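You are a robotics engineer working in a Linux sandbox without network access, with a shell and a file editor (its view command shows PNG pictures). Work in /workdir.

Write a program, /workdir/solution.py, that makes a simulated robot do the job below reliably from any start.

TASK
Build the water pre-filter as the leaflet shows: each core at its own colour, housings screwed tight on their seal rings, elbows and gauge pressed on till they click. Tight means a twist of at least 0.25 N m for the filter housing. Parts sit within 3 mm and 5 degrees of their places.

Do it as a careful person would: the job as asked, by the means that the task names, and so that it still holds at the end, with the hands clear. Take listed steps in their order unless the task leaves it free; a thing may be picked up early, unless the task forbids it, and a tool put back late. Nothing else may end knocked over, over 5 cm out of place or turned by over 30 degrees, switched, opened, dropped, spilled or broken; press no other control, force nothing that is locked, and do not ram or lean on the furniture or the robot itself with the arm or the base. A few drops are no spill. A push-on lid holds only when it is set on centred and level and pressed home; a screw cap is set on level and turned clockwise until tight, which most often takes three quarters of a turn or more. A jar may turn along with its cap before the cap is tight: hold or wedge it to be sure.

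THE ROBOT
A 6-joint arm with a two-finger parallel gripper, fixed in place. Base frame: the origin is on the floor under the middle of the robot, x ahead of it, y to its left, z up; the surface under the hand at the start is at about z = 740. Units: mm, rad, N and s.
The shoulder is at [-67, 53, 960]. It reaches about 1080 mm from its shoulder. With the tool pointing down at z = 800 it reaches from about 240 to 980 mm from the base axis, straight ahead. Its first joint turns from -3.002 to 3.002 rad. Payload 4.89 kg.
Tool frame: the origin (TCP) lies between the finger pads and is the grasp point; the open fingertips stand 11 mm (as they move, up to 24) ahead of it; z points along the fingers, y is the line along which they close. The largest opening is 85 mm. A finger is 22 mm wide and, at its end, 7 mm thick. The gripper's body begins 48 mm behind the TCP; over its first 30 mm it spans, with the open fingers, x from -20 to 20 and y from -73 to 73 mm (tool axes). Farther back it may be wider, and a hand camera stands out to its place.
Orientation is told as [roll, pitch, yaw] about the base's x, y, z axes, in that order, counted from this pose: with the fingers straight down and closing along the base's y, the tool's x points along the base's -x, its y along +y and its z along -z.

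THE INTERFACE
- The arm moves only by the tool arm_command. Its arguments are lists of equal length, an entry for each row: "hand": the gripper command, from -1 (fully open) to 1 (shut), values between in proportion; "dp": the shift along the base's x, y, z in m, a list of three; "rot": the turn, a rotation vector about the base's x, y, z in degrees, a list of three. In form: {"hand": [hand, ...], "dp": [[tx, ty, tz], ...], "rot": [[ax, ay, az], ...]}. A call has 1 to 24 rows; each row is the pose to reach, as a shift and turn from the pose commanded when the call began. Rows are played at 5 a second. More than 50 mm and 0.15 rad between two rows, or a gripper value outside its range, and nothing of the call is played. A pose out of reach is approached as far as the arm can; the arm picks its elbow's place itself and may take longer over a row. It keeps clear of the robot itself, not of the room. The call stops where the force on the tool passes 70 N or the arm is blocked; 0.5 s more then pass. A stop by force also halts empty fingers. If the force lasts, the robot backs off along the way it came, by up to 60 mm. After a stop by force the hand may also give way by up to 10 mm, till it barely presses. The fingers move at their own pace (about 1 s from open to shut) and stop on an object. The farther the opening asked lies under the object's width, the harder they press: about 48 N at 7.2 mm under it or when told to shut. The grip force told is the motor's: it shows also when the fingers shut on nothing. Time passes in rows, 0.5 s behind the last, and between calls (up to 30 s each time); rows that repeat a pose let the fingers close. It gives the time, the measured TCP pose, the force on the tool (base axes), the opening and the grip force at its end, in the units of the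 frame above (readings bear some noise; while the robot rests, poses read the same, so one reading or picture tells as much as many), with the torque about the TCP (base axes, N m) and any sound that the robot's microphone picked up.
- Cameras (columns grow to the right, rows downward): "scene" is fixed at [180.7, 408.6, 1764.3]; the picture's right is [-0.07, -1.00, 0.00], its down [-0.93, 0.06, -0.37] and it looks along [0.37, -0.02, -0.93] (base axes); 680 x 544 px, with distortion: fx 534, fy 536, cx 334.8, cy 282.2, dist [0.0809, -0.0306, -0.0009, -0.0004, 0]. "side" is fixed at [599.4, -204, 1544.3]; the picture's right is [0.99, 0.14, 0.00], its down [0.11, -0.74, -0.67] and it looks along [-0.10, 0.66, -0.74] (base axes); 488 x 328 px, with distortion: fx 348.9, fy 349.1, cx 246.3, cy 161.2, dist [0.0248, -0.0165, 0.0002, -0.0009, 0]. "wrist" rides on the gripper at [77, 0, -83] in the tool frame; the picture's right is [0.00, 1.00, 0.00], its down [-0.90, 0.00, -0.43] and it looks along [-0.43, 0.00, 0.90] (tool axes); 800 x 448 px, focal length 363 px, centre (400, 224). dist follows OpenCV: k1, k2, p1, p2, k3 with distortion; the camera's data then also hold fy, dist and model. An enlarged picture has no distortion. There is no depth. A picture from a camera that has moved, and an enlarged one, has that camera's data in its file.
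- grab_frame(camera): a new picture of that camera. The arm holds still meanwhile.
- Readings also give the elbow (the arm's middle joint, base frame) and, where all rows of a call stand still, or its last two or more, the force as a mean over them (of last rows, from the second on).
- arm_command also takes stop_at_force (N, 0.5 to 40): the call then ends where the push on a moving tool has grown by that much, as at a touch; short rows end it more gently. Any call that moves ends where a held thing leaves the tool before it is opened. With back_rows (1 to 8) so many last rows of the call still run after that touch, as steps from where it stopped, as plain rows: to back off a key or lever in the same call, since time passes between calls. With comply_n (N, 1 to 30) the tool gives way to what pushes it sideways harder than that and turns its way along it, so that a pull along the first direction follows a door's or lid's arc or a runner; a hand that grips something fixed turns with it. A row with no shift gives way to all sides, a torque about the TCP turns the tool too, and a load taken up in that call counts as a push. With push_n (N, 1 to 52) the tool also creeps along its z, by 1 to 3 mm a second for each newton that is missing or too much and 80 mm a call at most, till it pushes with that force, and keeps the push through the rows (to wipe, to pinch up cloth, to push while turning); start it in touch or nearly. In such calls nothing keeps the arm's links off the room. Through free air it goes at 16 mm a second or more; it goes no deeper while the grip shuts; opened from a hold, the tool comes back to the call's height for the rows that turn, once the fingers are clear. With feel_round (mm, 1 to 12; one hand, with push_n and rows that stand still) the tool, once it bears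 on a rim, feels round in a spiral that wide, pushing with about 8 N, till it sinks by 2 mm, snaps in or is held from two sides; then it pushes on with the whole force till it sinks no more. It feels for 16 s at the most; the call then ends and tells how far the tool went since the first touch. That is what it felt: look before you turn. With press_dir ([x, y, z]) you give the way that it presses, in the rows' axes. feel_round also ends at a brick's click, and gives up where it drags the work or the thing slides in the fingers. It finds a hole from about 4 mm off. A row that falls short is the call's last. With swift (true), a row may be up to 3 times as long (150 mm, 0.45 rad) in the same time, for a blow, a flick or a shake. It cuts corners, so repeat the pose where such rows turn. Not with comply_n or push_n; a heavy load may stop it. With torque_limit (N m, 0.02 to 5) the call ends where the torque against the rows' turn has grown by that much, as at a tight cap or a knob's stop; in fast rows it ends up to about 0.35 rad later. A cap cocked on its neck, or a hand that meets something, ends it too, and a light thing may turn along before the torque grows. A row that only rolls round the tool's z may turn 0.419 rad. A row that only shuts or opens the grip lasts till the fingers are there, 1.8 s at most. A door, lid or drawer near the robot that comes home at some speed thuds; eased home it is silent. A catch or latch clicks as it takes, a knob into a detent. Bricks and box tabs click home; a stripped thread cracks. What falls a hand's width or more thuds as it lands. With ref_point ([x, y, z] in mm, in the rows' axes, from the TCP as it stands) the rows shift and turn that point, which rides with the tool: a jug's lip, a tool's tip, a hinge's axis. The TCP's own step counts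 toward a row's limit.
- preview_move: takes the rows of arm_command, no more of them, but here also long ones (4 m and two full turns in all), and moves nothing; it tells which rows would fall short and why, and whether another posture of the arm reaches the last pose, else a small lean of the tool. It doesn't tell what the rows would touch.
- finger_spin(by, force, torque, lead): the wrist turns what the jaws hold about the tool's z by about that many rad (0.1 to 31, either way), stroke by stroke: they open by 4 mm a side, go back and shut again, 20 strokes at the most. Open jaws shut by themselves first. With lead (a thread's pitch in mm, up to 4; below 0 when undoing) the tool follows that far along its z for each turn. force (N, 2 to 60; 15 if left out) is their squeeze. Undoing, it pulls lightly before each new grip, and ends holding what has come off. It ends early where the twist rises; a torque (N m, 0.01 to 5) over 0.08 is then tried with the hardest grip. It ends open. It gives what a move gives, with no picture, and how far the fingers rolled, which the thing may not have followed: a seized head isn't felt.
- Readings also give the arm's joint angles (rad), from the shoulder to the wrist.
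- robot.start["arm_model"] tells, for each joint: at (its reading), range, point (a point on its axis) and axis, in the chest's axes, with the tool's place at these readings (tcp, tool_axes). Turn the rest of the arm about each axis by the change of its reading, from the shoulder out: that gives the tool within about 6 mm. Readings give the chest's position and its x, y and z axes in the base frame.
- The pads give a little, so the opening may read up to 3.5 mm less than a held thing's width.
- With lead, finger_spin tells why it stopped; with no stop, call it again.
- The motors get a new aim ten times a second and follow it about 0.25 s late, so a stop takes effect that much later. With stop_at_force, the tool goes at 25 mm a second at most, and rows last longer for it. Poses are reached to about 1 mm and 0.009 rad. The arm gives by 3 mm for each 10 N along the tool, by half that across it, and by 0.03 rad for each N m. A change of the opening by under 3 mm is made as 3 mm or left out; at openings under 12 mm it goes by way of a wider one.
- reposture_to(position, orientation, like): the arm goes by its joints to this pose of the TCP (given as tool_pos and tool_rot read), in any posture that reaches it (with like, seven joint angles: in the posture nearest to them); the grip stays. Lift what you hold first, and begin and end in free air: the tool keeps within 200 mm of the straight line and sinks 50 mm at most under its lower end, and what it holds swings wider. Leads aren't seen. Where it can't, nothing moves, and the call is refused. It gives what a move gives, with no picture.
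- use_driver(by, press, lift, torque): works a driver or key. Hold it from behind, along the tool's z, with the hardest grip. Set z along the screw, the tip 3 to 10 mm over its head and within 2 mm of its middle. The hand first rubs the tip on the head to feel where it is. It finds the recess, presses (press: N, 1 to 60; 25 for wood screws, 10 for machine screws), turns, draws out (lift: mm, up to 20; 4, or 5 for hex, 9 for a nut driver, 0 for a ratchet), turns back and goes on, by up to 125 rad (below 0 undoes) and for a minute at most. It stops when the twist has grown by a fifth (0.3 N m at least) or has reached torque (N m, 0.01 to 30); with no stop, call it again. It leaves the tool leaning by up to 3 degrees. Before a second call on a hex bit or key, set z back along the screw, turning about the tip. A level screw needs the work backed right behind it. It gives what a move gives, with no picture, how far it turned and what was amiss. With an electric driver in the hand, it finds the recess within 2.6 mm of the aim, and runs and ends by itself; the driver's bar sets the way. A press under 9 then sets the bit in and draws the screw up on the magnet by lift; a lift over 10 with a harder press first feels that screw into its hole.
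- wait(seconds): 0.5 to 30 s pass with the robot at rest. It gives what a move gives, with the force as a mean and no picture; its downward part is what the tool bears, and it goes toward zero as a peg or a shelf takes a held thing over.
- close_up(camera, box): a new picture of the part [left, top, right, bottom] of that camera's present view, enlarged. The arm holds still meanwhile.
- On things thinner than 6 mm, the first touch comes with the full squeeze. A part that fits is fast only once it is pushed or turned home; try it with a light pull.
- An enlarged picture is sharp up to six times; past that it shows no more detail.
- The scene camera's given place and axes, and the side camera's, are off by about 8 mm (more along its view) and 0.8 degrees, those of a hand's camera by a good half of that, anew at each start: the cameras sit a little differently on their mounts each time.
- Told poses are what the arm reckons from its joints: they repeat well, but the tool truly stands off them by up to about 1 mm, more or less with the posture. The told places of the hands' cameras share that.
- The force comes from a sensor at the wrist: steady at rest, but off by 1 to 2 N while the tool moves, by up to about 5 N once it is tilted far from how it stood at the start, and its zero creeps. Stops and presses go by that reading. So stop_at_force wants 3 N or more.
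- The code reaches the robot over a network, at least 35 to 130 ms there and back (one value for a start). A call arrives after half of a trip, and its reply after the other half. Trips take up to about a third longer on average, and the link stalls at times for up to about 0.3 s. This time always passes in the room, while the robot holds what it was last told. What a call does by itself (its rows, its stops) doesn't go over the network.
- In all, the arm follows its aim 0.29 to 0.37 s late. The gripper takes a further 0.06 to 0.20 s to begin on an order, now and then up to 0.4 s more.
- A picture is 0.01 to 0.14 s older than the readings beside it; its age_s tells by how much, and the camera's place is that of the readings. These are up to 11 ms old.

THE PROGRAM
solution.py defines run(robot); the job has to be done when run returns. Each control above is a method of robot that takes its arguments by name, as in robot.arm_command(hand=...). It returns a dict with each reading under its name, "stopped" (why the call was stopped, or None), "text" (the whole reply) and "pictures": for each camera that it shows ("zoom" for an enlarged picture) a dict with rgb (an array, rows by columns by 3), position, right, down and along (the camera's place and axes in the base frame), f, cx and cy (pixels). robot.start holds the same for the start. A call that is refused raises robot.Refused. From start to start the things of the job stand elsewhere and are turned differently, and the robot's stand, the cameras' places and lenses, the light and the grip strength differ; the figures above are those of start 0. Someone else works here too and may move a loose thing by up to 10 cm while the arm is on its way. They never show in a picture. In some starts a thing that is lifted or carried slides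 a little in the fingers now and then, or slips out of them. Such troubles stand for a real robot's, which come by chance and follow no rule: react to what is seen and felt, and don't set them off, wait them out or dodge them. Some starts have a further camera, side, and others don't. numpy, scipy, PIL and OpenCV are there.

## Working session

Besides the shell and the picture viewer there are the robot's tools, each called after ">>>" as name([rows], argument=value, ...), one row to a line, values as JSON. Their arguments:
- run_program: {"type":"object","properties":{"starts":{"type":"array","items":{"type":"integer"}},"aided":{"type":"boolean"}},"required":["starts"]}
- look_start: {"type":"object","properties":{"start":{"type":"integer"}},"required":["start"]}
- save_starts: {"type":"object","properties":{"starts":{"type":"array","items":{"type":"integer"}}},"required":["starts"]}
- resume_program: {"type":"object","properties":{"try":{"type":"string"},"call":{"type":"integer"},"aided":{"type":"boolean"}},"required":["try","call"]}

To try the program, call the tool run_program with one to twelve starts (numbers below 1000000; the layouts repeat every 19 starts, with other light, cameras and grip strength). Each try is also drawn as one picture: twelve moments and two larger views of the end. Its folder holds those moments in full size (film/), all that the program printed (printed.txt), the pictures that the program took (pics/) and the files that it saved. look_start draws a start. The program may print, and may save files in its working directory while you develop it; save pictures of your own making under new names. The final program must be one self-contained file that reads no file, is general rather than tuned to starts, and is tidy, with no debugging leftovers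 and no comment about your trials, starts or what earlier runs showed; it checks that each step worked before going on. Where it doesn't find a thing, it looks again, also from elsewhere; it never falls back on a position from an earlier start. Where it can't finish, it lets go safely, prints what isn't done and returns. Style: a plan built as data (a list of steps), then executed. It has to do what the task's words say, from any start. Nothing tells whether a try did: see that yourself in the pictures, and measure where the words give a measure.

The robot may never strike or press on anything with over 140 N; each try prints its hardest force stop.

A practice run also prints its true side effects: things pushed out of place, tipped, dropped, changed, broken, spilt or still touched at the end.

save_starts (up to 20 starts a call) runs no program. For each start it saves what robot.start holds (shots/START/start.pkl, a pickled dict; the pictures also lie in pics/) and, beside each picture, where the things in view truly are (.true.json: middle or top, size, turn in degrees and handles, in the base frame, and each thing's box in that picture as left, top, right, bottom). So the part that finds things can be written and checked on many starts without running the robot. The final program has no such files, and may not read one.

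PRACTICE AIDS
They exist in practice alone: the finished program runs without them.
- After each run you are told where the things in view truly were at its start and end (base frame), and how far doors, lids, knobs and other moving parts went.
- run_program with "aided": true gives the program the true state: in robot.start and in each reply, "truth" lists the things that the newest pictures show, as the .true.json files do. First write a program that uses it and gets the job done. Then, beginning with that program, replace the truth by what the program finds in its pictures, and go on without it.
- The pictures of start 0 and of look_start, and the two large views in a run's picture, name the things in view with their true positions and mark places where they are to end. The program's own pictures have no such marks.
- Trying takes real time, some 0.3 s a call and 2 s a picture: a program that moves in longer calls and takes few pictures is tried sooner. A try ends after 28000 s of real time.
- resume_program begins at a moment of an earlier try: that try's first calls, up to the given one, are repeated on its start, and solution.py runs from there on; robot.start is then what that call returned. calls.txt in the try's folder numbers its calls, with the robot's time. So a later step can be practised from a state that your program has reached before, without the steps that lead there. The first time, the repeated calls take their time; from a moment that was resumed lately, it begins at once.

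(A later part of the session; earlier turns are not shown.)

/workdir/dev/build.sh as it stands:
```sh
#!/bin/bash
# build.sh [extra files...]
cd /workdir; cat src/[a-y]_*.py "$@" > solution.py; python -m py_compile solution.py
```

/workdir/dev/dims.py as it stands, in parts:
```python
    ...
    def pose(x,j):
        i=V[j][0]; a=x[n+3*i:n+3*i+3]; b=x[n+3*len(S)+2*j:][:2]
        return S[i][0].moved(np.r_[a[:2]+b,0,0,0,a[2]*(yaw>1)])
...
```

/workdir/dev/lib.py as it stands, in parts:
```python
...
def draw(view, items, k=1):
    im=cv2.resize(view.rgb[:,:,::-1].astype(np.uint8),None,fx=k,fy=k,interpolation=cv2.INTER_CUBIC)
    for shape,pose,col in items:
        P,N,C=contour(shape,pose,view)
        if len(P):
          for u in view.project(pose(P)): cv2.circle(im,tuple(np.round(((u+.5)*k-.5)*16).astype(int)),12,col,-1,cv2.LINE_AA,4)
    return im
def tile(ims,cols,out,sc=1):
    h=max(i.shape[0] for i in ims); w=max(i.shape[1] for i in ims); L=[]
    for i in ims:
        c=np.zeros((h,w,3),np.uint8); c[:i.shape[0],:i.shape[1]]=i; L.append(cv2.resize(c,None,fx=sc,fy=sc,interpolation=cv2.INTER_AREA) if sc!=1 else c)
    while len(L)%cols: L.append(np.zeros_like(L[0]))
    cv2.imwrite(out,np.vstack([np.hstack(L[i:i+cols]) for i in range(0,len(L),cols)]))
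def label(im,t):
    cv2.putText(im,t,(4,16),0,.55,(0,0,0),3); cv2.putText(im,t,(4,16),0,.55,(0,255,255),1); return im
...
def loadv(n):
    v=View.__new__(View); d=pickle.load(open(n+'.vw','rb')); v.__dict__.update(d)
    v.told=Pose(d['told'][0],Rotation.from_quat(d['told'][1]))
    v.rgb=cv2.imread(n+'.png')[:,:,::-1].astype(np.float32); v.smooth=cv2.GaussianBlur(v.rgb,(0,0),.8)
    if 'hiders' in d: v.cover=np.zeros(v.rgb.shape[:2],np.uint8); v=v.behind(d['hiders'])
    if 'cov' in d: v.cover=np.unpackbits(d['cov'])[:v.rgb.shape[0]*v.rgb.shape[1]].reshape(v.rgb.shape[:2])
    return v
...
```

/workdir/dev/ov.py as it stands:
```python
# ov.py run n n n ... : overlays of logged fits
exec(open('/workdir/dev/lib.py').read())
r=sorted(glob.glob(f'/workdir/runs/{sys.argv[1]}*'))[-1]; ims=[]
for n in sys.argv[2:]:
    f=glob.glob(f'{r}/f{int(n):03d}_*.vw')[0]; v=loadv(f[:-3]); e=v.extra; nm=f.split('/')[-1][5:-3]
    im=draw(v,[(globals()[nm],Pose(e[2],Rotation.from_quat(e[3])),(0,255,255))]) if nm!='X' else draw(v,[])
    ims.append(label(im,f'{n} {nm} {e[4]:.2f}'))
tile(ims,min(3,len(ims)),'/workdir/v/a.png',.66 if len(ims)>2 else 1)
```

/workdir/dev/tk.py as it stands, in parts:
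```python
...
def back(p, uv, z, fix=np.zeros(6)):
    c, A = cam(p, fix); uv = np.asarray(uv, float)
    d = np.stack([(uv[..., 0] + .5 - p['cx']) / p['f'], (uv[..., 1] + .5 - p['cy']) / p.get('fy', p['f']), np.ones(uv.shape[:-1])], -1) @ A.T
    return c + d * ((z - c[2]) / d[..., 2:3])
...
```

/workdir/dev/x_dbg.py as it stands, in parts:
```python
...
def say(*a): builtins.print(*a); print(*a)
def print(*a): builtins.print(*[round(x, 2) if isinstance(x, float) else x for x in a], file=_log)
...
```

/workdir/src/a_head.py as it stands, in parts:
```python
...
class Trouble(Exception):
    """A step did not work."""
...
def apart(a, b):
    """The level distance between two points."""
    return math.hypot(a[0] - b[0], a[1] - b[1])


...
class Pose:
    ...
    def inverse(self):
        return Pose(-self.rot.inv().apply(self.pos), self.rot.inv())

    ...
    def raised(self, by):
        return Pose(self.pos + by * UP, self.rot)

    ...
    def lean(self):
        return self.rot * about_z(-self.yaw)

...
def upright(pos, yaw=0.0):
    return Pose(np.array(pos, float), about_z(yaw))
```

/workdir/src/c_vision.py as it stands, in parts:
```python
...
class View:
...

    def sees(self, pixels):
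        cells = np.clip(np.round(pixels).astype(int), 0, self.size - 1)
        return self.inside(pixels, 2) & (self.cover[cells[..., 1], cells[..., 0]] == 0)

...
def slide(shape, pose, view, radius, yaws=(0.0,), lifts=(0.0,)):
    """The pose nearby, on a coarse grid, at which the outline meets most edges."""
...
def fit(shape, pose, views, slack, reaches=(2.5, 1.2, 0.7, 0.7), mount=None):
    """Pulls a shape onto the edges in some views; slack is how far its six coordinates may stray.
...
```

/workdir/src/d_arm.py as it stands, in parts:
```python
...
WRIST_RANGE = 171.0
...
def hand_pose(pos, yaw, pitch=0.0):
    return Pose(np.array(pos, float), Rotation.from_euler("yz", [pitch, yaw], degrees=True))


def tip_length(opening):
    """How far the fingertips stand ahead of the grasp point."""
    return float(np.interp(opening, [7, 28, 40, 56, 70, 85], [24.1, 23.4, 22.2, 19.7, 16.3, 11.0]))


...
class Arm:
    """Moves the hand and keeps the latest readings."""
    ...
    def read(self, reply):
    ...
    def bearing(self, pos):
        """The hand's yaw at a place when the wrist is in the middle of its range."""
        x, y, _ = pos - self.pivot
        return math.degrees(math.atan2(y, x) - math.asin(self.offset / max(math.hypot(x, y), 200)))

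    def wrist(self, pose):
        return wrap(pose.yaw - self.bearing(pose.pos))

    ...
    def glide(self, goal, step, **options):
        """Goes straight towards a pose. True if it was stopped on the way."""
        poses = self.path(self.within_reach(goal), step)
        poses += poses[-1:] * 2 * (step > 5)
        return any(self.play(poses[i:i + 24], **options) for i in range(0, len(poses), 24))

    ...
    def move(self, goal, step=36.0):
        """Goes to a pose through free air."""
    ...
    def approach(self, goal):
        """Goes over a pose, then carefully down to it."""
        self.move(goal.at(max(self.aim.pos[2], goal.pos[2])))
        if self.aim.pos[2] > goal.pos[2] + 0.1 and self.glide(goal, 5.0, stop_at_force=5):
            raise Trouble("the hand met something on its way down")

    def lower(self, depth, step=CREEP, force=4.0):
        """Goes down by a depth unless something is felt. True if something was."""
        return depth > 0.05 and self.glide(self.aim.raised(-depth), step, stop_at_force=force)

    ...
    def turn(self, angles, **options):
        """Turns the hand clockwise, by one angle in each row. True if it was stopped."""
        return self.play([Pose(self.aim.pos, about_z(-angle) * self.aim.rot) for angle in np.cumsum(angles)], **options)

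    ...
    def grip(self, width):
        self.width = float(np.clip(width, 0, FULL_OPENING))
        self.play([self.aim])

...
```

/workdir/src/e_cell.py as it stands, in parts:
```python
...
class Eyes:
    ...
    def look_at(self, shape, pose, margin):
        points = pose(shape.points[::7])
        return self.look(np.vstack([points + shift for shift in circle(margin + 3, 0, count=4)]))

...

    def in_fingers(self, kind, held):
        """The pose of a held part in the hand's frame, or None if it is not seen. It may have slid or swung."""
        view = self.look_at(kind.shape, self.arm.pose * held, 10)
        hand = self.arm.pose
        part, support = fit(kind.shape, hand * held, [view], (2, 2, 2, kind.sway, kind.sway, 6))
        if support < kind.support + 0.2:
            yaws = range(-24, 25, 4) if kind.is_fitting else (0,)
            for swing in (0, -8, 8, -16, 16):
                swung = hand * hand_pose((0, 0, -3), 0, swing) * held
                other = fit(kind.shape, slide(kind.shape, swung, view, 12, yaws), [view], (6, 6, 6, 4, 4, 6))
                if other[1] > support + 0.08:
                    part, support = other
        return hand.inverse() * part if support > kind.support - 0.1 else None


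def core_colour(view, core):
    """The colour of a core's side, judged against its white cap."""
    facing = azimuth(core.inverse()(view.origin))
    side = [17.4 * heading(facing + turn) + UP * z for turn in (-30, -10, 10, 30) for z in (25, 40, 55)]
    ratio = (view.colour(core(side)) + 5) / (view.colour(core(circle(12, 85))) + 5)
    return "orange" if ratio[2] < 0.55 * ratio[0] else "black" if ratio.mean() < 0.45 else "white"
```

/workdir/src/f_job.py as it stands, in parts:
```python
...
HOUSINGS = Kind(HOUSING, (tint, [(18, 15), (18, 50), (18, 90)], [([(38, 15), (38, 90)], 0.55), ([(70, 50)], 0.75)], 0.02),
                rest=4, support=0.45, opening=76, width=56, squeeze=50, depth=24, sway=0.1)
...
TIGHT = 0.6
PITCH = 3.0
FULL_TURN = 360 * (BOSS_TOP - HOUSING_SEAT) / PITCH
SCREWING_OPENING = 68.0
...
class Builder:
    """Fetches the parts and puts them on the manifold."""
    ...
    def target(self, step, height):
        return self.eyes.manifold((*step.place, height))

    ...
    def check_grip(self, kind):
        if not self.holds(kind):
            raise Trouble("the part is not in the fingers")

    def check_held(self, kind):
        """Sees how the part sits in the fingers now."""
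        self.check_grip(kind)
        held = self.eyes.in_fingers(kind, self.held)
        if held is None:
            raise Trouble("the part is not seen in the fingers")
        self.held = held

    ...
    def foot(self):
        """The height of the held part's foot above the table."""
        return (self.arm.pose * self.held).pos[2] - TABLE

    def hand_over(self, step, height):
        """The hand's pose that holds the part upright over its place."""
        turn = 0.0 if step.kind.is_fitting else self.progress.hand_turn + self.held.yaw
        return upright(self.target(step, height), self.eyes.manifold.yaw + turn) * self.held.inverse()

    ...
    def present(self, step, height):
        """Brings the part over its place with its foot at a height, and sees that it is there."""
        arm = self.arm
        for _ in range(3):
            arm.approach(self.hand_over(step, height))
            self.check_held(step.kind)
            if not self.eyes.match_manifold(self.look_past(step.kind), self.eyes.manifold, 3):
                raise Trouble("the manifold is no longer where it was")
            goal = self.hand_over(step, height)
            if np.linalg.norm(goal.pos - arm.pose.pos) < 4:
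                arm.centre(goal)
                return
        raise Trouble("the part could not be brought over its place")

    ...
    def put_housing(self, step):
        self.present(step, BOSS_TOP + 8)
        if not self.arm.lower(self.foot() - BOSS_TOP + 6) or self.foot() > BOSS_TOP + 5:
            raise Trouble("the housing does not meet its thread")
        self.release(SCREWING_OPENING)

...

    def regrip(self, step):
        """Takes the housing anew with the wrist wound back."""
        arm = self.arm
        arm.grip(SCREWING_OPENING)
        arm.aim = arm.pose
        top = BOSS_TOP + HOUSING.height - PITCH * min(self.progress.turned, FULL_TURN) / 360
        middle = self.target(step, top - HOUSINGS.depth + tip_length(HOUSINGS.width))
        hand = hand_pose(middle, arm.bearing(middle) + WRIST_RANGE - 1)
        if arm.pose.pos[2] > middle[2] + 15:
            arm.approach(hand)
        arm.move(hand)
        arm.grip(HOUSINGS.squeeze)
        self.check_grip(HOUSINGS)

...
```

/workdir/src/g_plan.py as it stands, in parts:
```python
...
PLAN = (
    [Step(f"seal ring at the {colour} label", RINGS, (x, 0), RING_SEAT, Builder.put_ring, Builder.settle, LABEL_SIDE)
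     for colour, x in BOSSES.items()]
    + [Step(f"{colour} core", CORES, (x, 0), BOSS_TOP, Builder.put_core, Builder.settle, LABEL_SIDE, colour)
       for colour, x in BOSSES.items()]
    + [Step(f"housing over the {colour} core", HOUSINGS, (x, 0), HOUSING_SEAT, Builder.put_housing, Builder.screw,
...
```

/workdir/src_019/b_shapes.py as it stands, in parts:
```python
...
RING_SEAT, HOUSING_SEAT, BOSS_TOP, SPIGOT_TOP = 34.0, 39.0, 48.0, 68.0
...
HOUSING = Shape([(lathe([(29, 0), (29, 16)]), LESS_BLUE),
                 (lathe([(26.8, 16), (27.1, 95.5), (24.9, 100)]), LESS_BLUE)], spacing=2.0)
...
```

```bash
cd /workdir; awk '/== housing over the orange/,0' runs/020_start52/log.txt | cut -c1-175 | head -90
```

```text
== housing over the orange core t 569.0 call 291
   f083_HOUSING recognise sup 0.71 [786.57 380.94 743.83] d [-0.71  0.58 -0.17] yaw 6.9 tilt 0.6
   f084_HOUSING recognise sup 0.73 [785.24 380.87 744.27] d [-0.33 -0.07  0.43] yaw 7.3 tilt 0.5
   f085_HOUSING recognise sup 0.74 [785.32 380.51 744.7 ] d [0.51 0.5  0.44] yaw 10.3 tilt 0.8
   f086_HOUSING in_fingers sup 0.62 [786.06 380.53 898.27] d [ 1.33  0.85 -1.83] yaw 7.7 tilt 0.1
   f087_HOUSING in_fingers sup 0.74 [785.95 380.27 902.6 ] d [-1.37 -1.11  5.5 ] yaw 4.1 tilt 4.1
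   f088_HOUSING in_fingers sup 0.58 [786.91 381.41 897.4 ] d [-1.19 -1.6  -0.54] yaw 5.6 tilt 5.7
   f089_HOUSING in_fingers sup 0.42 [780.61 375.46 898.4 ] d [-0.77  1.69  0.28] yaw 5.2 tilt 6.7
   f090_HOUSING in_fingers sup 0.40 [791.95 402.08 898.84] d [-1.12  2.23 -1.8 ] yaw 4.8 tilt 15.2
   f091_HOUSING in_fingers sup 0.33 [777.67 368.4  899.9 ] d [ 2.12  2.   -1.08] yaw 8.7 tilt 15.4
  held [  0.33  -0.11 -93.1 ] [  3.57  -1.84 -59.43] op 56.0 34.7
   f092_HOUSING in_fingers sup 0.79 [525.77 456.61 900.2 ] d [0.05 0.27 0.22] yaw -139.4 tilt 4.1
  held [  0.07  -0.02 -92.88] [  3.58  -1.83 -59.03] op 56.0 35.1
   f093_MANIFOLD match_manifold sup 0.95 [522.51 462.46 740.16] d [-0.38 -0.2   0.16] yaw -170.3 tilt 0.0
   f094_HOUSING in_fingers sup 0.78 [524.25 462.57 796.61] d [-0.01 -0.   -0.05] yaw -139.0 tilt 0.2
  held [  0.07  -0.02 -92.92] [  3.55  -1.84 -58.57] op 56.0 34.8
   f095_MANIFOLD match_manifold sup 0.91 [522.35 462.52 739.83] d [ 0.46  0.07 -0.17] yaw -170.4 tilt 0.0
  # 323 stopped in row 14: the force on the tool changed by as much as was ask heard None [523.5, 456.7, 885.7] F [0.0, 0.2, 0.6] op 56.0
!! TROUBLE ('the housing does not meet its thread',) call 323
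   f096_HOUSING in_fingers sup 0.82 [525.81 455.66 900.06] d [-0.05  0.12  0.09] yaw -138.9 tilt 4.1
  held [ -0.06  -0.05 -92.84] [  3.55  -1.84 -59.04] op 56.0 34.7
   f097_MANIFOLD match_manifold sup 0.96 [522.15 462.32 740.14] d [-0.19 -0.2   0.14] yaw -170.4 tilt 0.0
   f098_HOUSING in_fingers sup 0.72 [523.83 461.66 795.6 ] d [-0.03 -0.03 -0.08] yaw -137.2 tilt 0.2
  held [ -0.03  -0.08 -92.91] [  3.48  -1.93 -57.35] op 56.0 34.9
   f099_MANIFOLD match_manifold sup 0.91 [522.59 462.49 739.84] d [-0.19  0.17 -0.16] yaw -170.4 tilt 0.0
  # 335 stopped in row 13: the force on the tool changed by as much as was ask heard None [524.1, 455.8, 885.9] F [0.0, 0.3, -0.3] op 55.3
!! TROUBLE ('the housing does not meet its thread',) call 335
  # 343 stopped in row 8: the force on the tool changed by as much as was aske heard None [788.0, 386.9, 842.6] F [0.4, 0.2, 0.6] op 55.3
  release foot 9.92 F [0.4 0.2 0.6]
   f100_HOUSING recognise sup 0.69 [895.37 381.56 742.02] d [ 2.57  0.71 -1.98] yaw 1.4 tilt 0.6
   f101_HOUSING recognise sup 0.69 [891.46 380.71 744.16] d [ 0.09 -0.85  2.13] yaw 2.3 tilt 0.5
   f102_HOUSING recognise sup 0.62 [891.81 380.66 743.54] d [ 0.78 -0.04 -0.62] yaw 2.7 tilt 0.3
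   f103_HOUSING in_fingers sup 0.66 [899.16 383.29 899.07] d [ 0.51 -0.24 -0.62] yaw 2.3 tilt 4.9
  held [ -9.45   0.   -95.95] [ -1.07   5.7  -13.7 ] op 56.8 38.7
   f104_HOUSING in_fingers sup 0.60 [522.61 472.32 900.44] d [-0.04  0.3   0.14] yaw -93.8 tilt 5.8
   f105_HOUSING in_fingers sup 0.41 [524.88 468.35 898.35] d [-1.19 -1.1   1.05] yaw -97.7 tilt 3.5
   f106_HOUSING in_fingers sup 0.37 [528.95 461.04 896.92] d [0.6  0.55 0.01] yaw -94.4 tilt 2.5
   f107_HOUSING in_fingers sup 0.39 [519.64 478.56 901.72] d [0.94 1.18 2.17] yaw -96.0 tilt 12.8
   f108_HOUSING in_fingers sup 0.38 [522.86 448.41 896.38] d [-0.89 -0.61 -2.01] yaw -92.5 tilt 9.0
   f109_HOUSING in_fingers sup 0.40 [516.98 482.76 903.21] d [ 0.43 -2.97 -0.42] yaw -92.3 tilt 17.9
  held [ -9.75   0.01 -95.82] [ -1.06   5.69 -13.52] op 56.8 38.7
   f110_MANIFOLD match_manifold sup 0.95 [522.31 462.23 740.23] d [-0.28 -0.26  0.23] yaw -170.3 tilt 0.0
   f111_HOUSING in_fingers sup 0.67 [522.92 463.54 797.21] d [-0.26  1.31  0.79] yaw -93.6 tilt 0.3
  held [-11.01  -0.03 -94.9 ] [ -1.03   5.69 -13.19] op 56.8 38.6
   f112_MANIFOLD match_manifold sup 0.90 [522.31 462.44 739.91] d [ 0.    0.21 -0.09] yaw -170.4 tilt 0.0
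  # 371 stopped in row 24: the force on the tool changed by as much as was ask heard None [523.3, 461.0, 885.7] F [0.3, -0.2, 0.8] op 56.8
  release foot 50.18 F [ 0.3 -0.2  0.8]
screw 0.0 0.0 before; now 0.08 [ 0.6 -0.5  7.4]
screw 340.71 0.6 before; now 0.1 [-0.7 -0.5  7.1]
screw 681.32 1.2 before; now 0.14 [-1.  -0.3  7.9]
screw 980.05 1.5 before; now 0.14 [-1.   0.1  7.8]
screw 1022.26 1.5 before; now 0.16 [-1.4  1.8  7.7]
screw 1141.88 1.7 before; now 0.07 [-0.3  1.5  8. ]
screw 1262.19 1.9 before; now 0.16 [-1.3 -0.2  7.9]
screw 1362.86 2.1 before; now 0.13 [-1.  -0.3  8.7]
screw 1482.33 2.4 before; now -0.04 [-1.6 -0.6  7.8]
screw 1602.77 2.8 before; now 0.11 [-1.7  0.1  8. ]
screw 1703.42 2.9 before; now 0.1 [-1.2  1.6  6.5]
!! TROUBLE ('the housing does not get tight',) call 422
   f113_MANIFOLD match_manifold sup 0.92 [522.38 462.39 739.91] d [ 0.07 -0.05 -0.09] yaw -170.4 tilt 0.0
!! TROUBLE ('the housing does not get tight',) call 435
   f114_MANIFOLD match_manifold sup 0.93 [522.38 462.61 740.11] d [-0.01  0.22  0.11] yaw -170.4 tilt 0.0
!! TROUBLE ('the housing does not get tight',) call 446
   f115_MANIFOLD match_manifold sup 0.91 [522.6  462.3  739.95] d [ 0.22 -0.31 -0.05] yaw -170.3 tilt 0.0
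!! TROUBLE ('the housing does not get tight',) call 457
Stopped, as the housing does not get tight. Not done: housing over the orange core, housing over the black core, elbow at IN, elbow at OUT, pressure gauge.
```

```bash
cd /workdir; ls runs/020_start52 | grep -v '^f[0-9]'; ls runs/020_start52/film; sed -n '368,385p' runs/020_start52/calls.txt | cut -c1-200; python dev/ov.py 020_start52 86 87 94 103 111 113
```

```text
calls.txt
film
film.png
log.txt
pics
printed.txt
solution.py
00_0s.png
01_47s.png
02_83s.png
03_111s.png
04_160s.png
05_235s.png
06_327s.png
07_457s.png
08_643s.png
09_756s.png
10_888s.png
11_1000s.png
368 716.2 s close_up
369 716.4 s grab_frame
370 717.3 s arm_command
371 722.6 s arm_command
372 723.6 s arm_command
373 724.5 s arm_command
374 729.9 s arm_command
375 735.2 s arm_command
376 737.0 s arm_command
377 743.7 s arm_command
378 745.2 s arm_command
379 750.6 s arm_command
380 756.1 s arm_command
381 758.0 s arm_command
382 759.2 s arm_command
383 760.5 s arm_command
384 762.5 s arm_command
385 768.8 s arm_command
```

View /workdir/v/a.png

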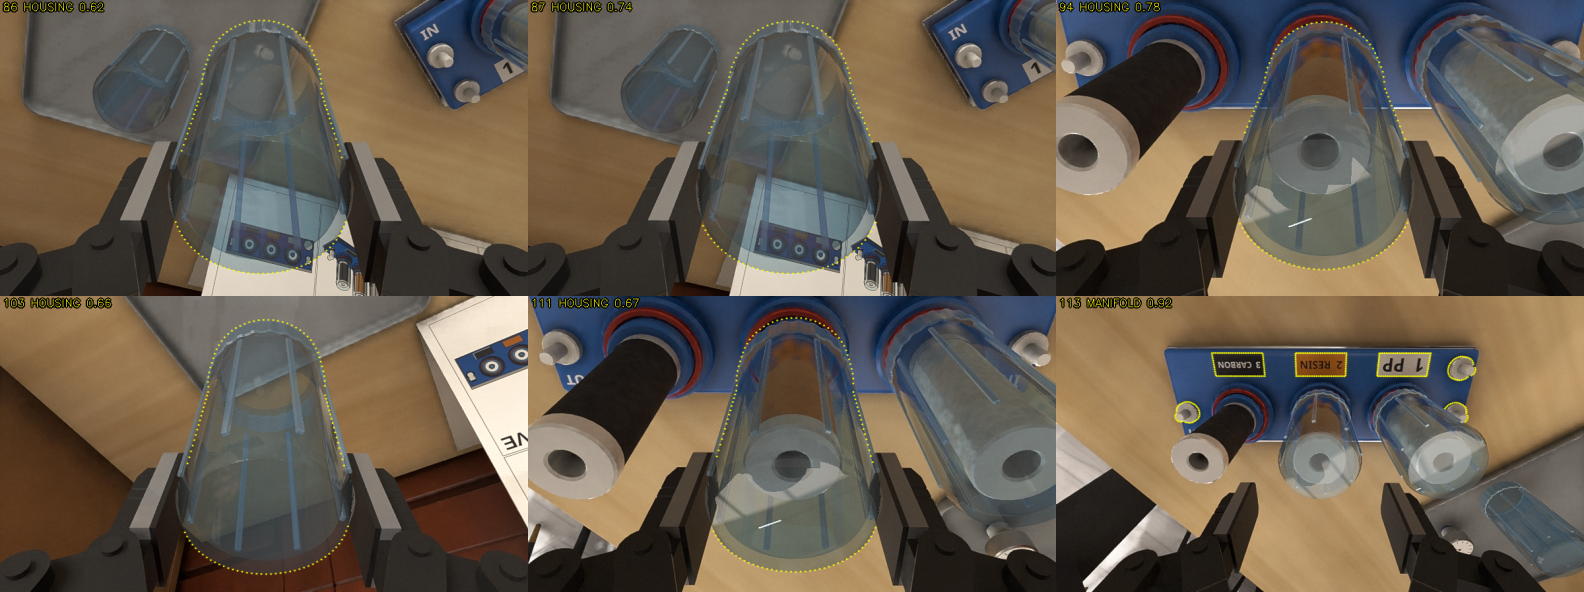

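```bash
cd /workdir; cat > dev/x_b.py <<'EOF'
def xrun(robot):
    arm = Arm(robot); arm.width = 50
    def tr(tag):
        r = robot.grab_frame(camera='wrist')
        t = r['truth']; t = t['things'] if isinstance(t, dict) else t
        cv2.imwrite(f'x_{tag}.png', r['pictures']['wrist']['rgb'][:, :, ::-1])
        for x in t:
            if ('housing' in x['name'] or 'ring' in x['name']) and apart(x['centre'], (522, 463)) < 30:
                say(tag, {k: v for k, v in x.items() if k not in ('box',)}, arm.pose.pos, arm.force)
    tr('contact')
    arm.grip(68); tr('open')
    arm.aim = arm.pose
    middle = np.array([522.3, 462.4, 740 + 148 - 24 + tip_length(56)])
    arm.move(hand_pose(middle, arm.bearing(middle) + 170)); tr('wound')
    arm.grip(50); tr('gripped')
    arm.turn([20] * 4, push_n=8, torque_limit=0.3); tr('turned')
EOF
dev/build.sh dev/x_dbg.py dev/x_b.py
```

```text
(no output)
```

>>> resume_program(try="020_start52", call=371, aided=true)

```text
start 52: the program ran to its end; ended at 738 s after 9 calls; force stops 0; side effects: pf housing2 is still touched; picture: runs/021_start52/film.png
truly, at the start (base frame, mm): filter manifold middle [519.0, 474.0, 774.0], turned -170.0 degrees; seal ring middle [255.0, 721.0, 754.0], turned -29.0 degrees; white filter core middle [312.0, 827.0, 786.0], turned -29.0 degrees; seal ring middle [321.0, 685.0, 754.0], turned -29.0 degrees; orange filter core middle [378.0, 791.0, 786.0], turned -29.0 degrees; seal ring middle [386.0, 649.0, 754.0], turned -29.0 degrees; black filter core middle [444.0, 755.0, 786.0], turned -29.0 degrees; filter housing middle [785.0, 382.0, 794.0], turned -45.0 degrees; filter housing middle [891.0, 382.0, 794.0], turned -45.0 degrees; filter housing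 middle [891.0, 276.0, 794.0], turned -45.0 degrees; elbow fitting middle [788.0, 258.0, 761.0], turned -45.0 degrees; elbow fitting middle [831.0, 215.0, 761.0], turned -45.0 degrees; pressure gauge middle [737.0, 313.0, 762.0], turned -45.0 degrees; filter core tray middle [368.0, 773.0, 748.0], turned -29.0 degrees
truly, at the end (base frame, mm): filter manifold middle [520.0, 474.0, 774.0], turned -170.0 degrees; seal ring middle [441.0, 449.0, 776.0], turned 85.0 degrees; white filter core middle [603.0, 478.0, 830.0], turned 172.0 degrees; seal ring middle [521.0, 463.0, 776.0], turned -50.0 degrees; orange filter core middle [522.0, 463.0, 830.0], turned -153.0 degrees; seal ring middle [602.0, 477.0, 776.0], turned -167.0 degrees; black filter core middle [441.0, 449.0, 830.0], turned -161.0 degrees; filter housing middle [786.0, 380.0, 794.0], turned -38.0 degrees; filter housing middle [523.0, 463.0, 829.0], turned 137.0 degrees; filter housing middle [603.0, 477.0, 829.0], turned -141.0 degrees; elbow fitting middle [788.0, 258.0, 761.0], turned -45.0 degrees; elbow fitting middle [831.0, 215.0, 761.0], turned -45.0 degrees; pressure gauge middle [737.0, 313.0, 762.0], turned -45.0 degrees; filter core tray middle [368.0, 773.0, 748.0], turned -29.0 degrees; filter housing tray middle [856.0, 346.0, 748.0], turned -45.0 degrees; pre-filter leaflet middle [820.0, 749.0, 873.0], turned -45.0 degrees
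contact {'name': 'seal ring', 'centre': [521.0, 463.0, 776.0], 'size': [56.0, 56.0, 5.0], 'yaw': -47.0, 'tilt': 0, 'foot_top_z': [774.0, 779.0]} [523.3 461.3 885.5] [ 0.3 -0.2  0.8]
contact {'name': 'filter housing', 'centre': [522.0, 465.0, 841.0], 'size': [57.0, 57.0, 101.0], 'yaw': -146.0, 'tilt': 5, 'foot_top_z': [787.0, 894.0]} [523.3 461.3 885.5] [ 0.3 -0.2  0.8]
open {'name': 'seal ring', 'centre': [521.0, 463.0, 776.0], 'size': [56.0, 56.0, 5.0], 'yaw': -47.0, 'tilt': 0, 'foot_top_z': [774.0, 779.0]} [523.3 461.3 885.4] [ 0.37 -0.32  0.31]
open {'name': 'filter housing', 'centre': [522.0, 463.0, 829.0], 'size': [57.0, 57.0, 101.0], 'yaw': -146.0, 'tilt': 0, 'foot_top_z': [779.0, 880.0]} [523.3 461.3 885.4] [ 0.37 -0.32  0.31]
wound {'name': 'seal ring', 'centre': [521.0, 463.0, 776.0], 'size': [56.0, 56.0, 5.0], 'yaw': -47.0, 'tilt': 0, 'foot_top_z': [774.0, 779.0]} [522.2 462.8 884. ] [ 0.04 -0.32  0.02]
wound {'name': 'filter housing', 'centre': [522.0, 463.0, 829.0], 'size': [57.0, 57.0, 101.0], 'yaw': -146.0, 'tilt': 0, 'foot_top_z': [779.0, 880.0]} [522.2 462.8 884. ] [ 0.04 -0.32  0.02]
gripped {'name': 'seal ring', 'centre': [521.0, 463.0, 777.0], 'size': [56.0, 56.0, 5.0], 'yaw': -47.0, 'tilt': 0, 'foot_top_z': [774.0, 779.0]} [522.2 462.9 884.1] [-0.04 -0.28  0.25]
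gripped {'name': 'filter housing', 'centre': [522.0, 463.0, 830.0], 'size': [57.0, 57.0, 101.0], 'yaw': -146.0, 'tilt': 0, 'foot_top_z': [779.0, 880.0]} [522.2 462.9 884.1] [-0.04 -0.28  0.25]
Traceback (most recent call last):
  File "solution.py", line 1303, in run
    try: (globals().get('xrun') or _run)(Spy(robot))
         ~~~~~~~~~~~~~~~~~~~~~~~~~~~~~~~^^^^^^^^^^^^
  File "solution.py", line 1320, in xrun
    arm.turn([20] * 4, push_n=8, torque_limit=0.3); tr('turned')
    ~~~~~~~~^^^^^^^^^^^^^^^^^^^^^^^^^^^^^^^^^^^^^^
  File "solution.py", line 1284, in _tn2
    r = _tn(self, a, **k); p = _B[0].progress; print('screw', p.turned, p.sunk, 'before; now', self.twist, self.force); return r
                               ^^^^^^^^^^^^^^
AttributeError: 'NoneType' object has no attribute 'progress'
```

```bash
cd /workdir; cat > dev/t14.py <<'EOF'
exec(open('/workdir/dev/lib.py').read())
ims=[]
for n in ('103','104','111'):
    f=f'runs/020_start52/f{n}_HOUSING'; v=loadv(f); e=v.extra
    ims.append(label(draw(v,[(HOUSING,Pose(e[2],Rotation.from_quat(e[3])),(0,255,255))],1)[:,150:650],n))
im=cv2.imread('runs/021_start52/x_contact.png'); ims.append(im[:,150:650])
tile(ims,2,'v/a.png',1.5)
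EOF
python dev/t14.py
```

```text
(no output)
```

View /workdir/v/a.png

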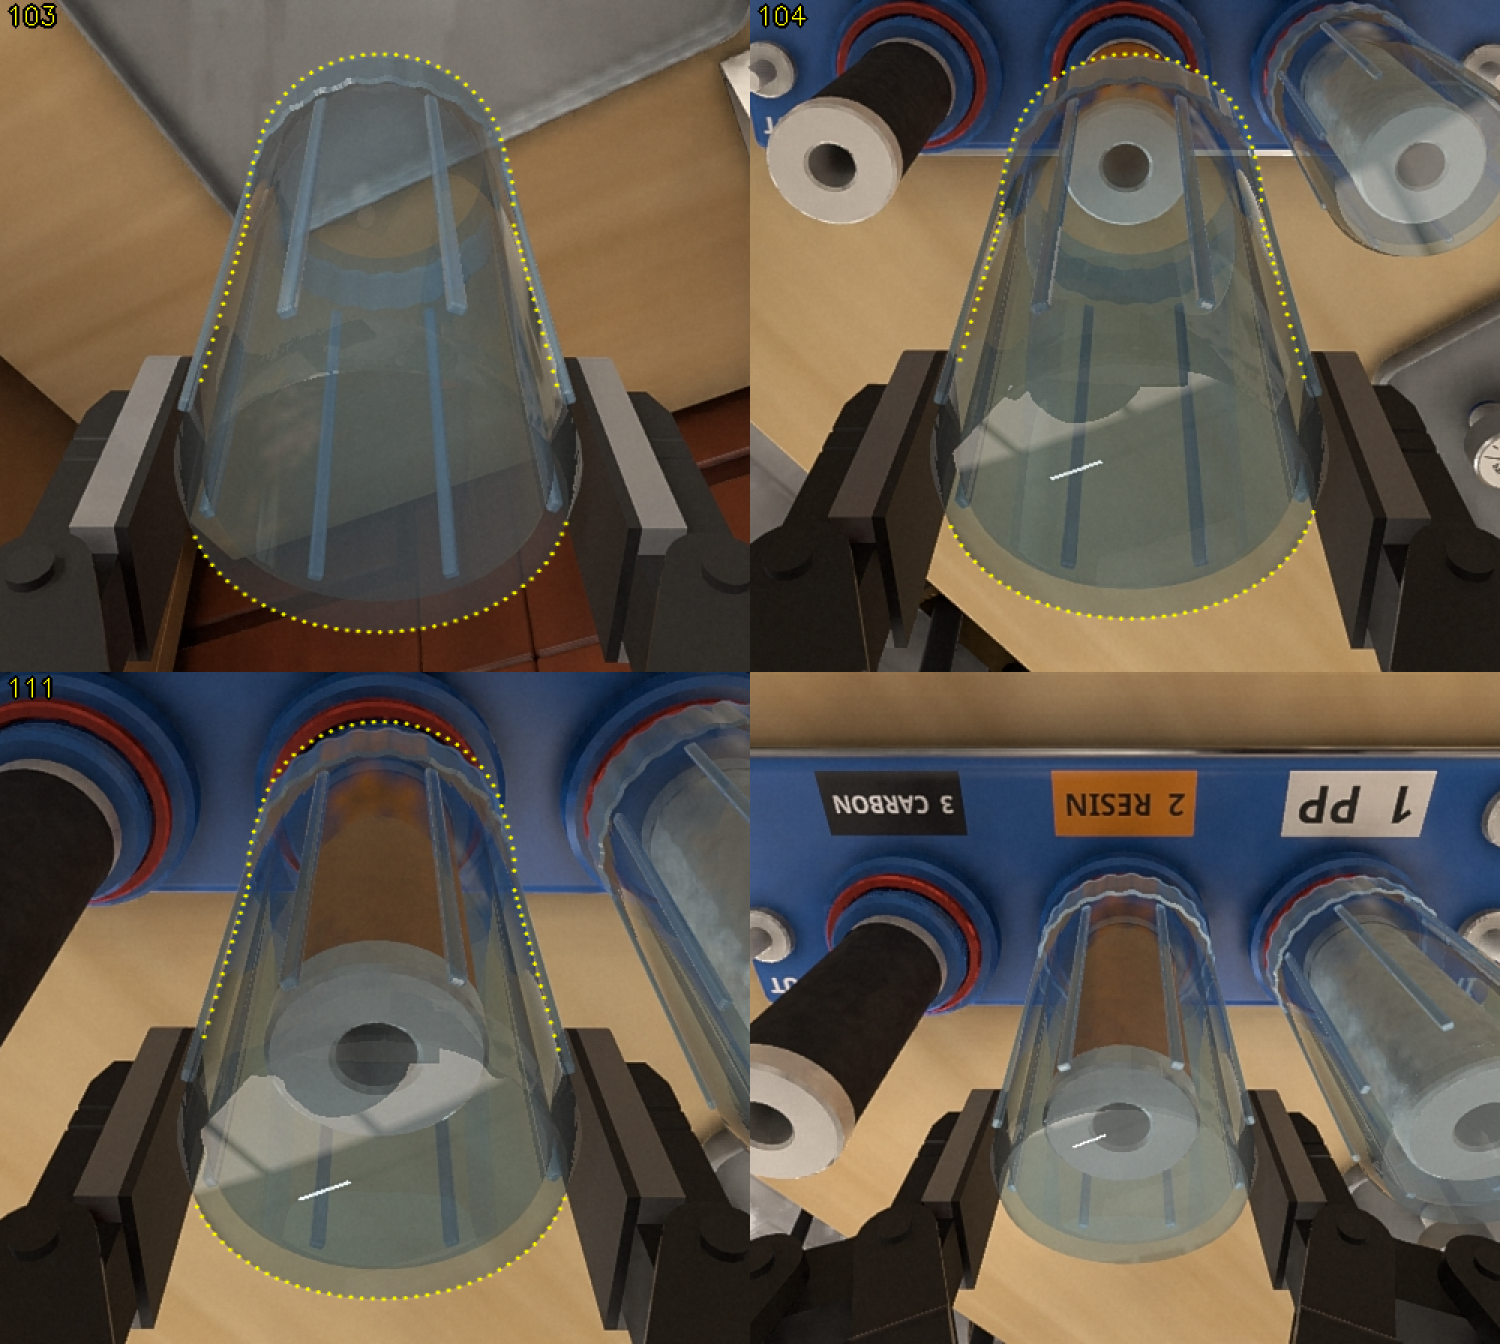

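```bash
cd /workdir; python - <<'EOF'
def sub(path, old, new):
    s = open(path).read()
    assert s.count(old) == 1, (path, old, s.count(old))
    open(path, 'w').write(s.replace(old, new))
sub('src/c_vision.py', '''    def sees(self, pixels):''', '''    def relative_to(self, pose):
        """The same view, for points that are given in the frame of a pose."""
        view = copy.copy(self)
        view.origin, view.axes = pose.inverse()(self.origin), pose.rot.inv().as_matrix() @ self.axes
        return view

    def sees(self, pixels):''')
s = open('src/e_cell.py').read()
a, b = s.index('    def in_fingers'), s.index('def core_colour')
s = s[:a] + '''    def in_fingers(self, kind, held):
        """The pose of a held part in the hand's frame, or None if it is not seen. It may have slid or swung."""
        view = self.look_at(kind.shape, self.arm.pose * held, 10).relative_to(self.arm.pose)
        best, support = fit(kind.shape, held, [view], (2, 2, 2, kind.sway, kind.sway, 6))
        needed = support + 0.15
        if support < kind.support + 0.2:
            yaws = range(-24, 25, 4) if kind.is_fitting else (0,)
            for swing in (0, -8, 8, -16, 16):
                swung = slide(kind.shape, hand_pose((0, 0, -3), 0, swing) * held, view, 12, yaws)
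                other, other_support = fit(kind.shape, swung, [view], (6, 6, 6, 2 * kind.sway, 4, 6))
                if other_support > max(support, needed):
                    best, support = other, other_support
        return best if support > kind.support - 0.1 else None


''' + s[b:]
open('src/e_cell.py', 'w').write(s)
EOF
cat > dev/t15.py <<'EOF'
exec(open('/workdir/dev/lib.py').read())
import re
camR = Rotation.from_matrix(np.column_stack([(0,1,0),(0.9026,0,0.4305),(0.4305,0,-0.9026)]))
cam = Pose(np.array([-77.,0,83]), camR)
for run in sys.argv[1:]:
    prev = False
    for l in open(f'runs/{run}/log.txt'):
        m = re.match(r'   (f\d+_HOUSING) in_fingers', l)
        if m and not prev:
            v = loadv(f'runs/{run}/{m[1]}'); e = v.extra
            hand = v.told * cam.inverse(); held = hand.inverse() * Pose(e[0], Rotation.from_quat(e[1])); w = v.relative_to(hand)
            b, s = fit(HOUSING, held, [w], (2,2,2,.1,.1,6))
            o = max((fit(HOUSING, slide(HOUSING, hand_pose((0,0,-3),0,sw)*held, w, 12), [w], (6,6,6,.2,4,6)) for sw in (0,-8,8)), key=lambda x: x[1])
            print(run[-2:], m[1][:4], 'z%.0f' % (hand.pos[2]-740), 's%.2f' % s, b.pos - held.pos, '| s%.2f' % o[1], o[0].pos - held.pos, (o[0].lean*held.lean.inv()).as_rotvec(degrees=True)[:2])
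        prev = bool(m)
EOF
python dev/t15.py 020_start52 020_start40 020_start48
```

```text
52 f073 z256 s0.72 [-0.1  -0.02 -0.94] | s0.65 [ 0.52  0.27 -5.16] [-0.09  4.37]
52 f074 z257 s0.74 [-0.26  0.04  0.15] | s0.62 [-1.34  0.24  0.39] [0.11 0.57]
52 f076 z153 s0.57 [-0.3  -0.06  0.2 ] | s0.59 [ 9.33 -0.53 -0.54] [ 0.18 -6.41]
52 f086 z256 s0.63 [ 1.42 -0.82 -1.88] | s0.64 [ 1.5  -0.85 -1.88] [-0.04 -0.07]
52 f092 z253 s0.79 [-0.26  0.09  0.22] | s0.76 [10.17  0.08 -5.77] [ 0.05 -5.96]
52 f094 z150 s0.78 [ 0.02  0.03 -0.06] | s0.72 [ 4.26 -0.22 -0.32] [-0.14 -2.59]
52 f096 z253 s0.83 [-0.13 -0.02  0.09] | s0.76 [10.4  -0.08 -6.08] [-0.07 -5.91]
52 f098 z149 s0.74 [ 0.03  0.06 -0.08] | s0.81 [ 0.12 -0.06 -2.29] [-0.04  2.08]
52 f103 z256 s0.67 [ 0.26 -0.48 -0.67] | s0.48 [ 0.45 -0.17 -1.32] [-1.62  0.57]
52 f104 z257 s0.60 [-0.31  0.01  0.15] | s0.46 [ 0.12  2.42 -1.36] [-0.09  0.86]
52 f111 z153 s0.66 [-1.23 -0.16  0.9 ] | s0.57 [-0.97  0.77 -2.28] [ 0.16 -2.67]
40 f096 z255 s0.69 [-0.07 -1.05 -0.77] | s0.64 [ 0.4  -1.22 -4.82] [-0.4   4.63]
40 f097 z256 s0.68 [-0.09  0.06  0.04] | s0.63 [ 5.63  1.65 -1.12] [ 1.01 -7.78]
40 f099 z152 s0.61 [-0.22  0.05  0.14] | s0.57 [ 0.58  0.11 -2.09] [ 0.12 -3.54]
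40 f114 z257 s0.67 [ 0.31 -1.11 -0.31] | s0.48 [ 2.28  1.4  -1.85] [ 0.06 -0.46]
40 f115 z257 s0.77 [-0.16 -0.02  0.05] | s0.37 [ 6.28  2.78 -4.83] [ 0.24 -4.15]
40 f117 z153 s0.71 [-0.77  0.05  0.57] | s0.56 [ 0.62  0.02 -2.66] [ 0.18 -4.01]
40 f122 z257 s0.62 [-1.01 -1.14 -0.43] | s0.70 [-0.84 -1.08 -2.31] [0.03 2.04]
40 f128 z259 s0.60 [ 0.27  0.18 -0.21] | s0.62 [ 0.95  0.59 -4.03] [0.38 4.34]
40 f135 z155 s0.66 [ 0.12 -0.16 -0.11] | s0.63 [ 9.73  0.52 -2.72] [-0.31 -5.08]
48 f098 z257 s0.87 [ 0.99 -1.59  0.18] | s0.90 [ 0.95 -1.4   0.24] [ 0.21 -0.06]
48 f099 z257 s0.78 [-0.3   0.07  0.12] | s0.71 [-1.11  0.36  0.22] [0.32 0.5 ]
48 f101 z153 s0.69 [ 0.43 -0.04 -0.25] | s0.71 [ 0.52  0.09 -1.02] [0.04 0.89]
48 f106 z258 s0.71 [ 0.61 -1.41 -0.42] | s0.69 [ 0.74 -1.29 -3.26] [0.16 3.61]
48 f107 z258 s0.70 [ 0.04  0.07 -0.07] | s0.44 [ 0.83  0.35 -1.85] [ 0.18 -4.57]
48 f109 z154 s0.67 [-0.01  0.01  0.02] | s0.64 [ 0.36  0.1  -2.54] [0.05 2.96]
48 f114 z257 s0.62 [ 0.75 -1.17  0.11] | s0.56 [ 1.14 -1.42 -4.63] [-0.23  6.49]
48 f120 z258 s0.61 [-0.31  0.    0.2 ] | s0.55 [-0.31 -0.14 -4.57] [-0.08  7.06]
48 f127 z154 s0.64 [ 0.41  0.07 -0.25] | s0.48 [ 1.48  0.01 -3.12] [ 0.16 -4.27]
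```

```bash
cd /workdir; python - <<'EOF'
def sub(path, old, new):
    s = open(path).read()
    assert s.count(old) == 1, (path, old, s.count(old))
    open(path, 'w').write(s.replace(old, new))
sub('src/f_job.py', '''            arm.approach(self.hand_over(step, height))
            self.check_held(step.kind)
''', '''            arm.approach(self.hand_over(step, height))
            if step.kind is HOUSINGS:   # its clear rim can't be told from the ring right behind it
                self.check_grip(step.kind)
            else:
                self.check_held(step.kind)
''')
sub('src/f_job.py', '''        if not self.arm.lower(self.foot() - BOSS_TOP + 6) or self.foot() > BOSS_TOP + 5:
            raise Trouble("the housing does not meet its thread")
''', '''        self.arm.lower(self.foot() - HOUSING_SEAT)
''')
s = open('src/f_job.py').read()
a = s.index('    def regrip')
s = s[:a] + '''    def regrip(self, step, wrist=WRIST_RANGE - 1):
        """Takes the housing anew, with the wrist wound back."""
        arm = self.arm
        arm.grip(SCREWING_OPENING)
        arm.aim = arm.pose
        top = BOSS_TOP + HOUSING.height - PITCH * min(self.progress.turned, FULL_TURN) / 360
        middle = self.target(step, top - HOUSINGS.depth + tip_length(HOUSINGS.width))
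        hand = hand_pose(middle, arm.bearing(middle) + wrist)
        if arm.pose.pos[2] > middle[2] + 15:
            arm.approach(hand)
        arm.move(hand)
        arm.grip(HOUSINGS.squeeze)
        self.check_grip(HOUSINGS)

    def restart_thread(self, step):
        """Centres a housing that has missed its thread, lifts it above the thread's start and sets it on again."""
        self.progress.turned = self.progress.sunk = 0.0
        self.regrip(step, WRIST_RANGE - 91)
        self.regrip(step)
        self.arm.glide(self.arm.aim.raised(15), 1.0, stop_at_force=4)
        self.arm.lower(15)
        self.regrip(step)

    def stroke(self, angles, **options):
        """Turns the housing by some rows, and keeps count of how far it went. True if it was stopped."""
        arm, before = self.arm, self.arm.pose
        stopped = arm.turn(angles, **options)
        self.progress.turned += arm.wrist(before) - arm.wrist(arm.pose)
        self.progress.sunk += before.pos[2] - arm.pose.pos[2]
        return stopped

    def tighten(self):
        """Turns on by small steps. True once the twist stays high."""
        twists = [0.0]
        for _ in range(20):
            if self.arm.wrist(self.arm.aim) < 2 - WRIST_RANGE:
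                break
            self.stroke([0.75, 0.75, 0, 0])
            twists.append(self.arm.twist)
            if min(twists[-2:]) > TIGHT or twists[-1] > 1.5 * TIGHT:
                return True
        return False

    def screw(self, step):
        """Turns the housing clockwise, stroke by stroke, and more slowly towards the end, until it is tight."""
        arm, progress = self.arm, self.progress
        self.regrip(step)
        for _ in range(30):
            room, brisk = arm.wrist(arm.aim) + WRIST_RANGE, FULL_TURN - 100 - progress.turned
            if progress.turned > 300 and progress.sunk < 0.5 * PITCH * progress.turned / 360:
                self.restart_thread(step)
            elif room < 12:
                self.regrip(step)
            else:
                pace, room = (20, min(room, brisk)) if brisk > 25 else (5, room)
                count = min(math.ceil(room / pace), 24)
                if self.stroke([min(room / count, pace)] * count, push_n=8, torque_limit=0.3) and self.tighten():
                    break
        else:
            raise Trouble("the housing does not get tight")
        arm.grip(SCREWING_OPENING)
        arm.aim = arm.pose
        if progress.sunk < BOSS_TOP - HOUSING_SEAT - 3:
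            raise Trouble("the housing binds before it is down")
'''
open('src/f_job.py', 'w').write(s)
EOF
cat > dev/x_b.py <<'EOF'
def tr(robot, tag, at, names=('housing',)):
    r = robot.grab_frame(camera='wrist')
    t = r['truth']; t = t['things'] if isinstance(t, dict) else t
    cv2.imwrite(f'x_{tag}.png', r['pictures']['wrist']['rgb'][:, :, ::-1])
    for x in t:
        if any(n in x['name'] for n in names) and apart(x['centre'], at) < 30:
            say(tag, x['centre'], x['yaw'], x['tilt'], r['tool_pos'], r['ft_force'])
def xrun(robot):
    robot.start['pictures'] = robot.grab_frame(camera='wrist')['pictures']
    b = Builder(robot); _B[0] = b; b.arm.width = 50
    b.eyes.manifold = upright((522.3, 462.4, 740), -170.4)
    rg = Builder.regrip
    def rg2(self, *a): rg(self, *a); tr(robot, 'regrip', (522, 463))
    Builder.regrip = rg2
    b.arm.grip(68)
    b.screw(PLAN[7]); tr(robot, 'end', (522, 463))
EOF
dev/build.sh dev/x_dbg.py dev/x_b.py
```

```text
(no output)
```

>>> resume_program(try="020_start52", call=371, aided=true)

```text
start 52: the program ran to its end; ended at 737 s after 7 calls; force stops 0; side effects: pf housing2 is still touched; picture: runs/022_start52/film.png
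truly, at the start (base frame, mm): filter manifold middle [519.0, 474.0, 774.0], turned -170.0 degrees; seal ring middle [255.0, 721.0, 754.0], turned -29.0 degrees; white filter core middle [312.0, 827.0, 786.0], turned -29.0 degrees; seal ring middle [321.0, 685.0, 754.0], turned -29.0 degrees; orange filter core middle [378.0, 791.0, 786.0], turned -29.0 degrees; seal ring middle [386.0, 649.0, 754.0], turned -29.0 degrees; black filter core middle [444.0, 755.0, 786.0], turned -29.0 degrees; filter housing middle [785.0, 382.0, 794.0], turned -45.0 degrees; filter housing middle [891.0, 382.0, 794.0], turned -45.0 degrees; filter housing middle [891.0, 276.0, 794.0], turned -45.0 degrees; elbow fitting middle [788.0, 258.0, 761.0], turned -45.0 degrees; elbow fitting middle [831.0, 215.0, 761.0], turned -45.0 degrees; pressure gauge middle [737.0, 313.0, 762.0], turned -45.0 degrees; filter core tray middle [368.0, 773.0, 748.0], turned -29.0 degrees
truly, at the end (base frame, mm): filter manifold middle [520.0, 474.0, 774.0], turned -170.0 degrees; seal ring middle [441.0, 449.0, 776.0], turned 85.0 degrees; white filter core middle [603.0, 478.0, 830.0], turned 172.0 degrees; seal ring middle [521.0, 463.0, 777.0], turned -47.0 degrees; orange filter core middle [522.0, 463.0, 830.0], turned -153.0 degrees; seal ring middle [602.0, 477.0, 776.0], turned -167.0 degrees; black filter core middle [441.0, 449.0, 830.0], turned -161.0 degrees; filter housing middle [786.0, 380.0, 794.0], turned -38.0 degrees; filter housing middle [522.0, 463.0, 830.0], turned -146.0 degrees; filter housing middle [603.0, 477.0, 829.0], turned -141.0 degrees; elbow fitting middle [788.0, 258.0, 761.0], turned -45.0 degrees; elbow fitting middle [831.0, 215.0, 761.0], turned -45.0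 degrees; pressure gauge middle [737.0, 313.0, 762.0], turned -45.0 degrees; filter core tray middle [368.0, 773.0, 748.0], turned -29.0 degrees; filter housing tray middle [856.0, 346.0, 748.0], turned -45.0 degrees; pre-filter leaflet middle [820.0, 749.0, 873.0], turned -45.0 degrees
Traceback (most recent call last):
  File "solution.py", line 1334, in run
    try: (globals().get('xrun') or _run)(Spy(robot))
         ~~~~~~~~~~~~~~~~~~~~~~~~~~~~~~~^^^^^^^^^^^^
  File "solution.py", line 1351, in xrun
    b.screw(PLAN[7]); tr(robot, 'end', (522, 463))
    ~~~~~~~^^^^^^^^^
  File "solution.py", line 1220, in screw
    self.regrip(step)
    ~~~~~~~~~~~^^^^^^
  File "solution.py", line 1348, in rg2
    def rg2(self, *a): rg(self, *a); tr(robot, 'regrip', (522, 463))
                                     ~~^^^^^^^^^^^^^^^^^^^^^^^^^^^^^
  File "solution.py", line 1342, in tr
    say(tag, x['centre'], x['yaw'], x['tilt'], r['tool_pos'], r['ft_force'])
                                               ~^^^^^^^^^^^^
KeyError: 'tool_pos'
```

```bash
cd /workdir; cut -c1-170 runs/022*/log.txt
```

```text
Traceback (most recent call last):
  File "solution.py", line 1334, in run
    try: (globals().get('xrun') or _run)(Spy(robot))
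         ~~~~~~~~~~~~~~~~~~~~~~~~~~~~~~~^^^^^^^^^^^^
  File "solution.py", line 1351, in xrun
    b.screw(PLAN[7]); tr(robot, 'end', (522, 463))
    ~~~~~~~^^^^^^^^^
  File "solution.py", line 1220, in screw
    self.regrip(step)
    ~~~~~~~~~~~^^^^^^
  File "solution.py", line 1348, in rg2
    def rg2(self, *a): rg(self, *a); tr(robot, 'regrip', (522, 463))
                                     ~~^^^^^^^^^^^^^^^^^^^^^^^^^^^^^
  File "solution.py", line 1342, in tr
    say(tag, x['centre'], x['yaw'], x['tilt'], r['tool_pos'], r['ft_force'])
                                               ~^^^^^^^^^^^^
KeyError: 'tool_pos'
```

```bash
cd /workdir; sed -i "s/, r\['tool_pos'\], r\['ft_force'\])/, _B[0].arm.pose.pos)/" dev/x_b.py; dev/build.sh dev/x_dbg.py dev/x_b.py
```

```text
(no output)
```

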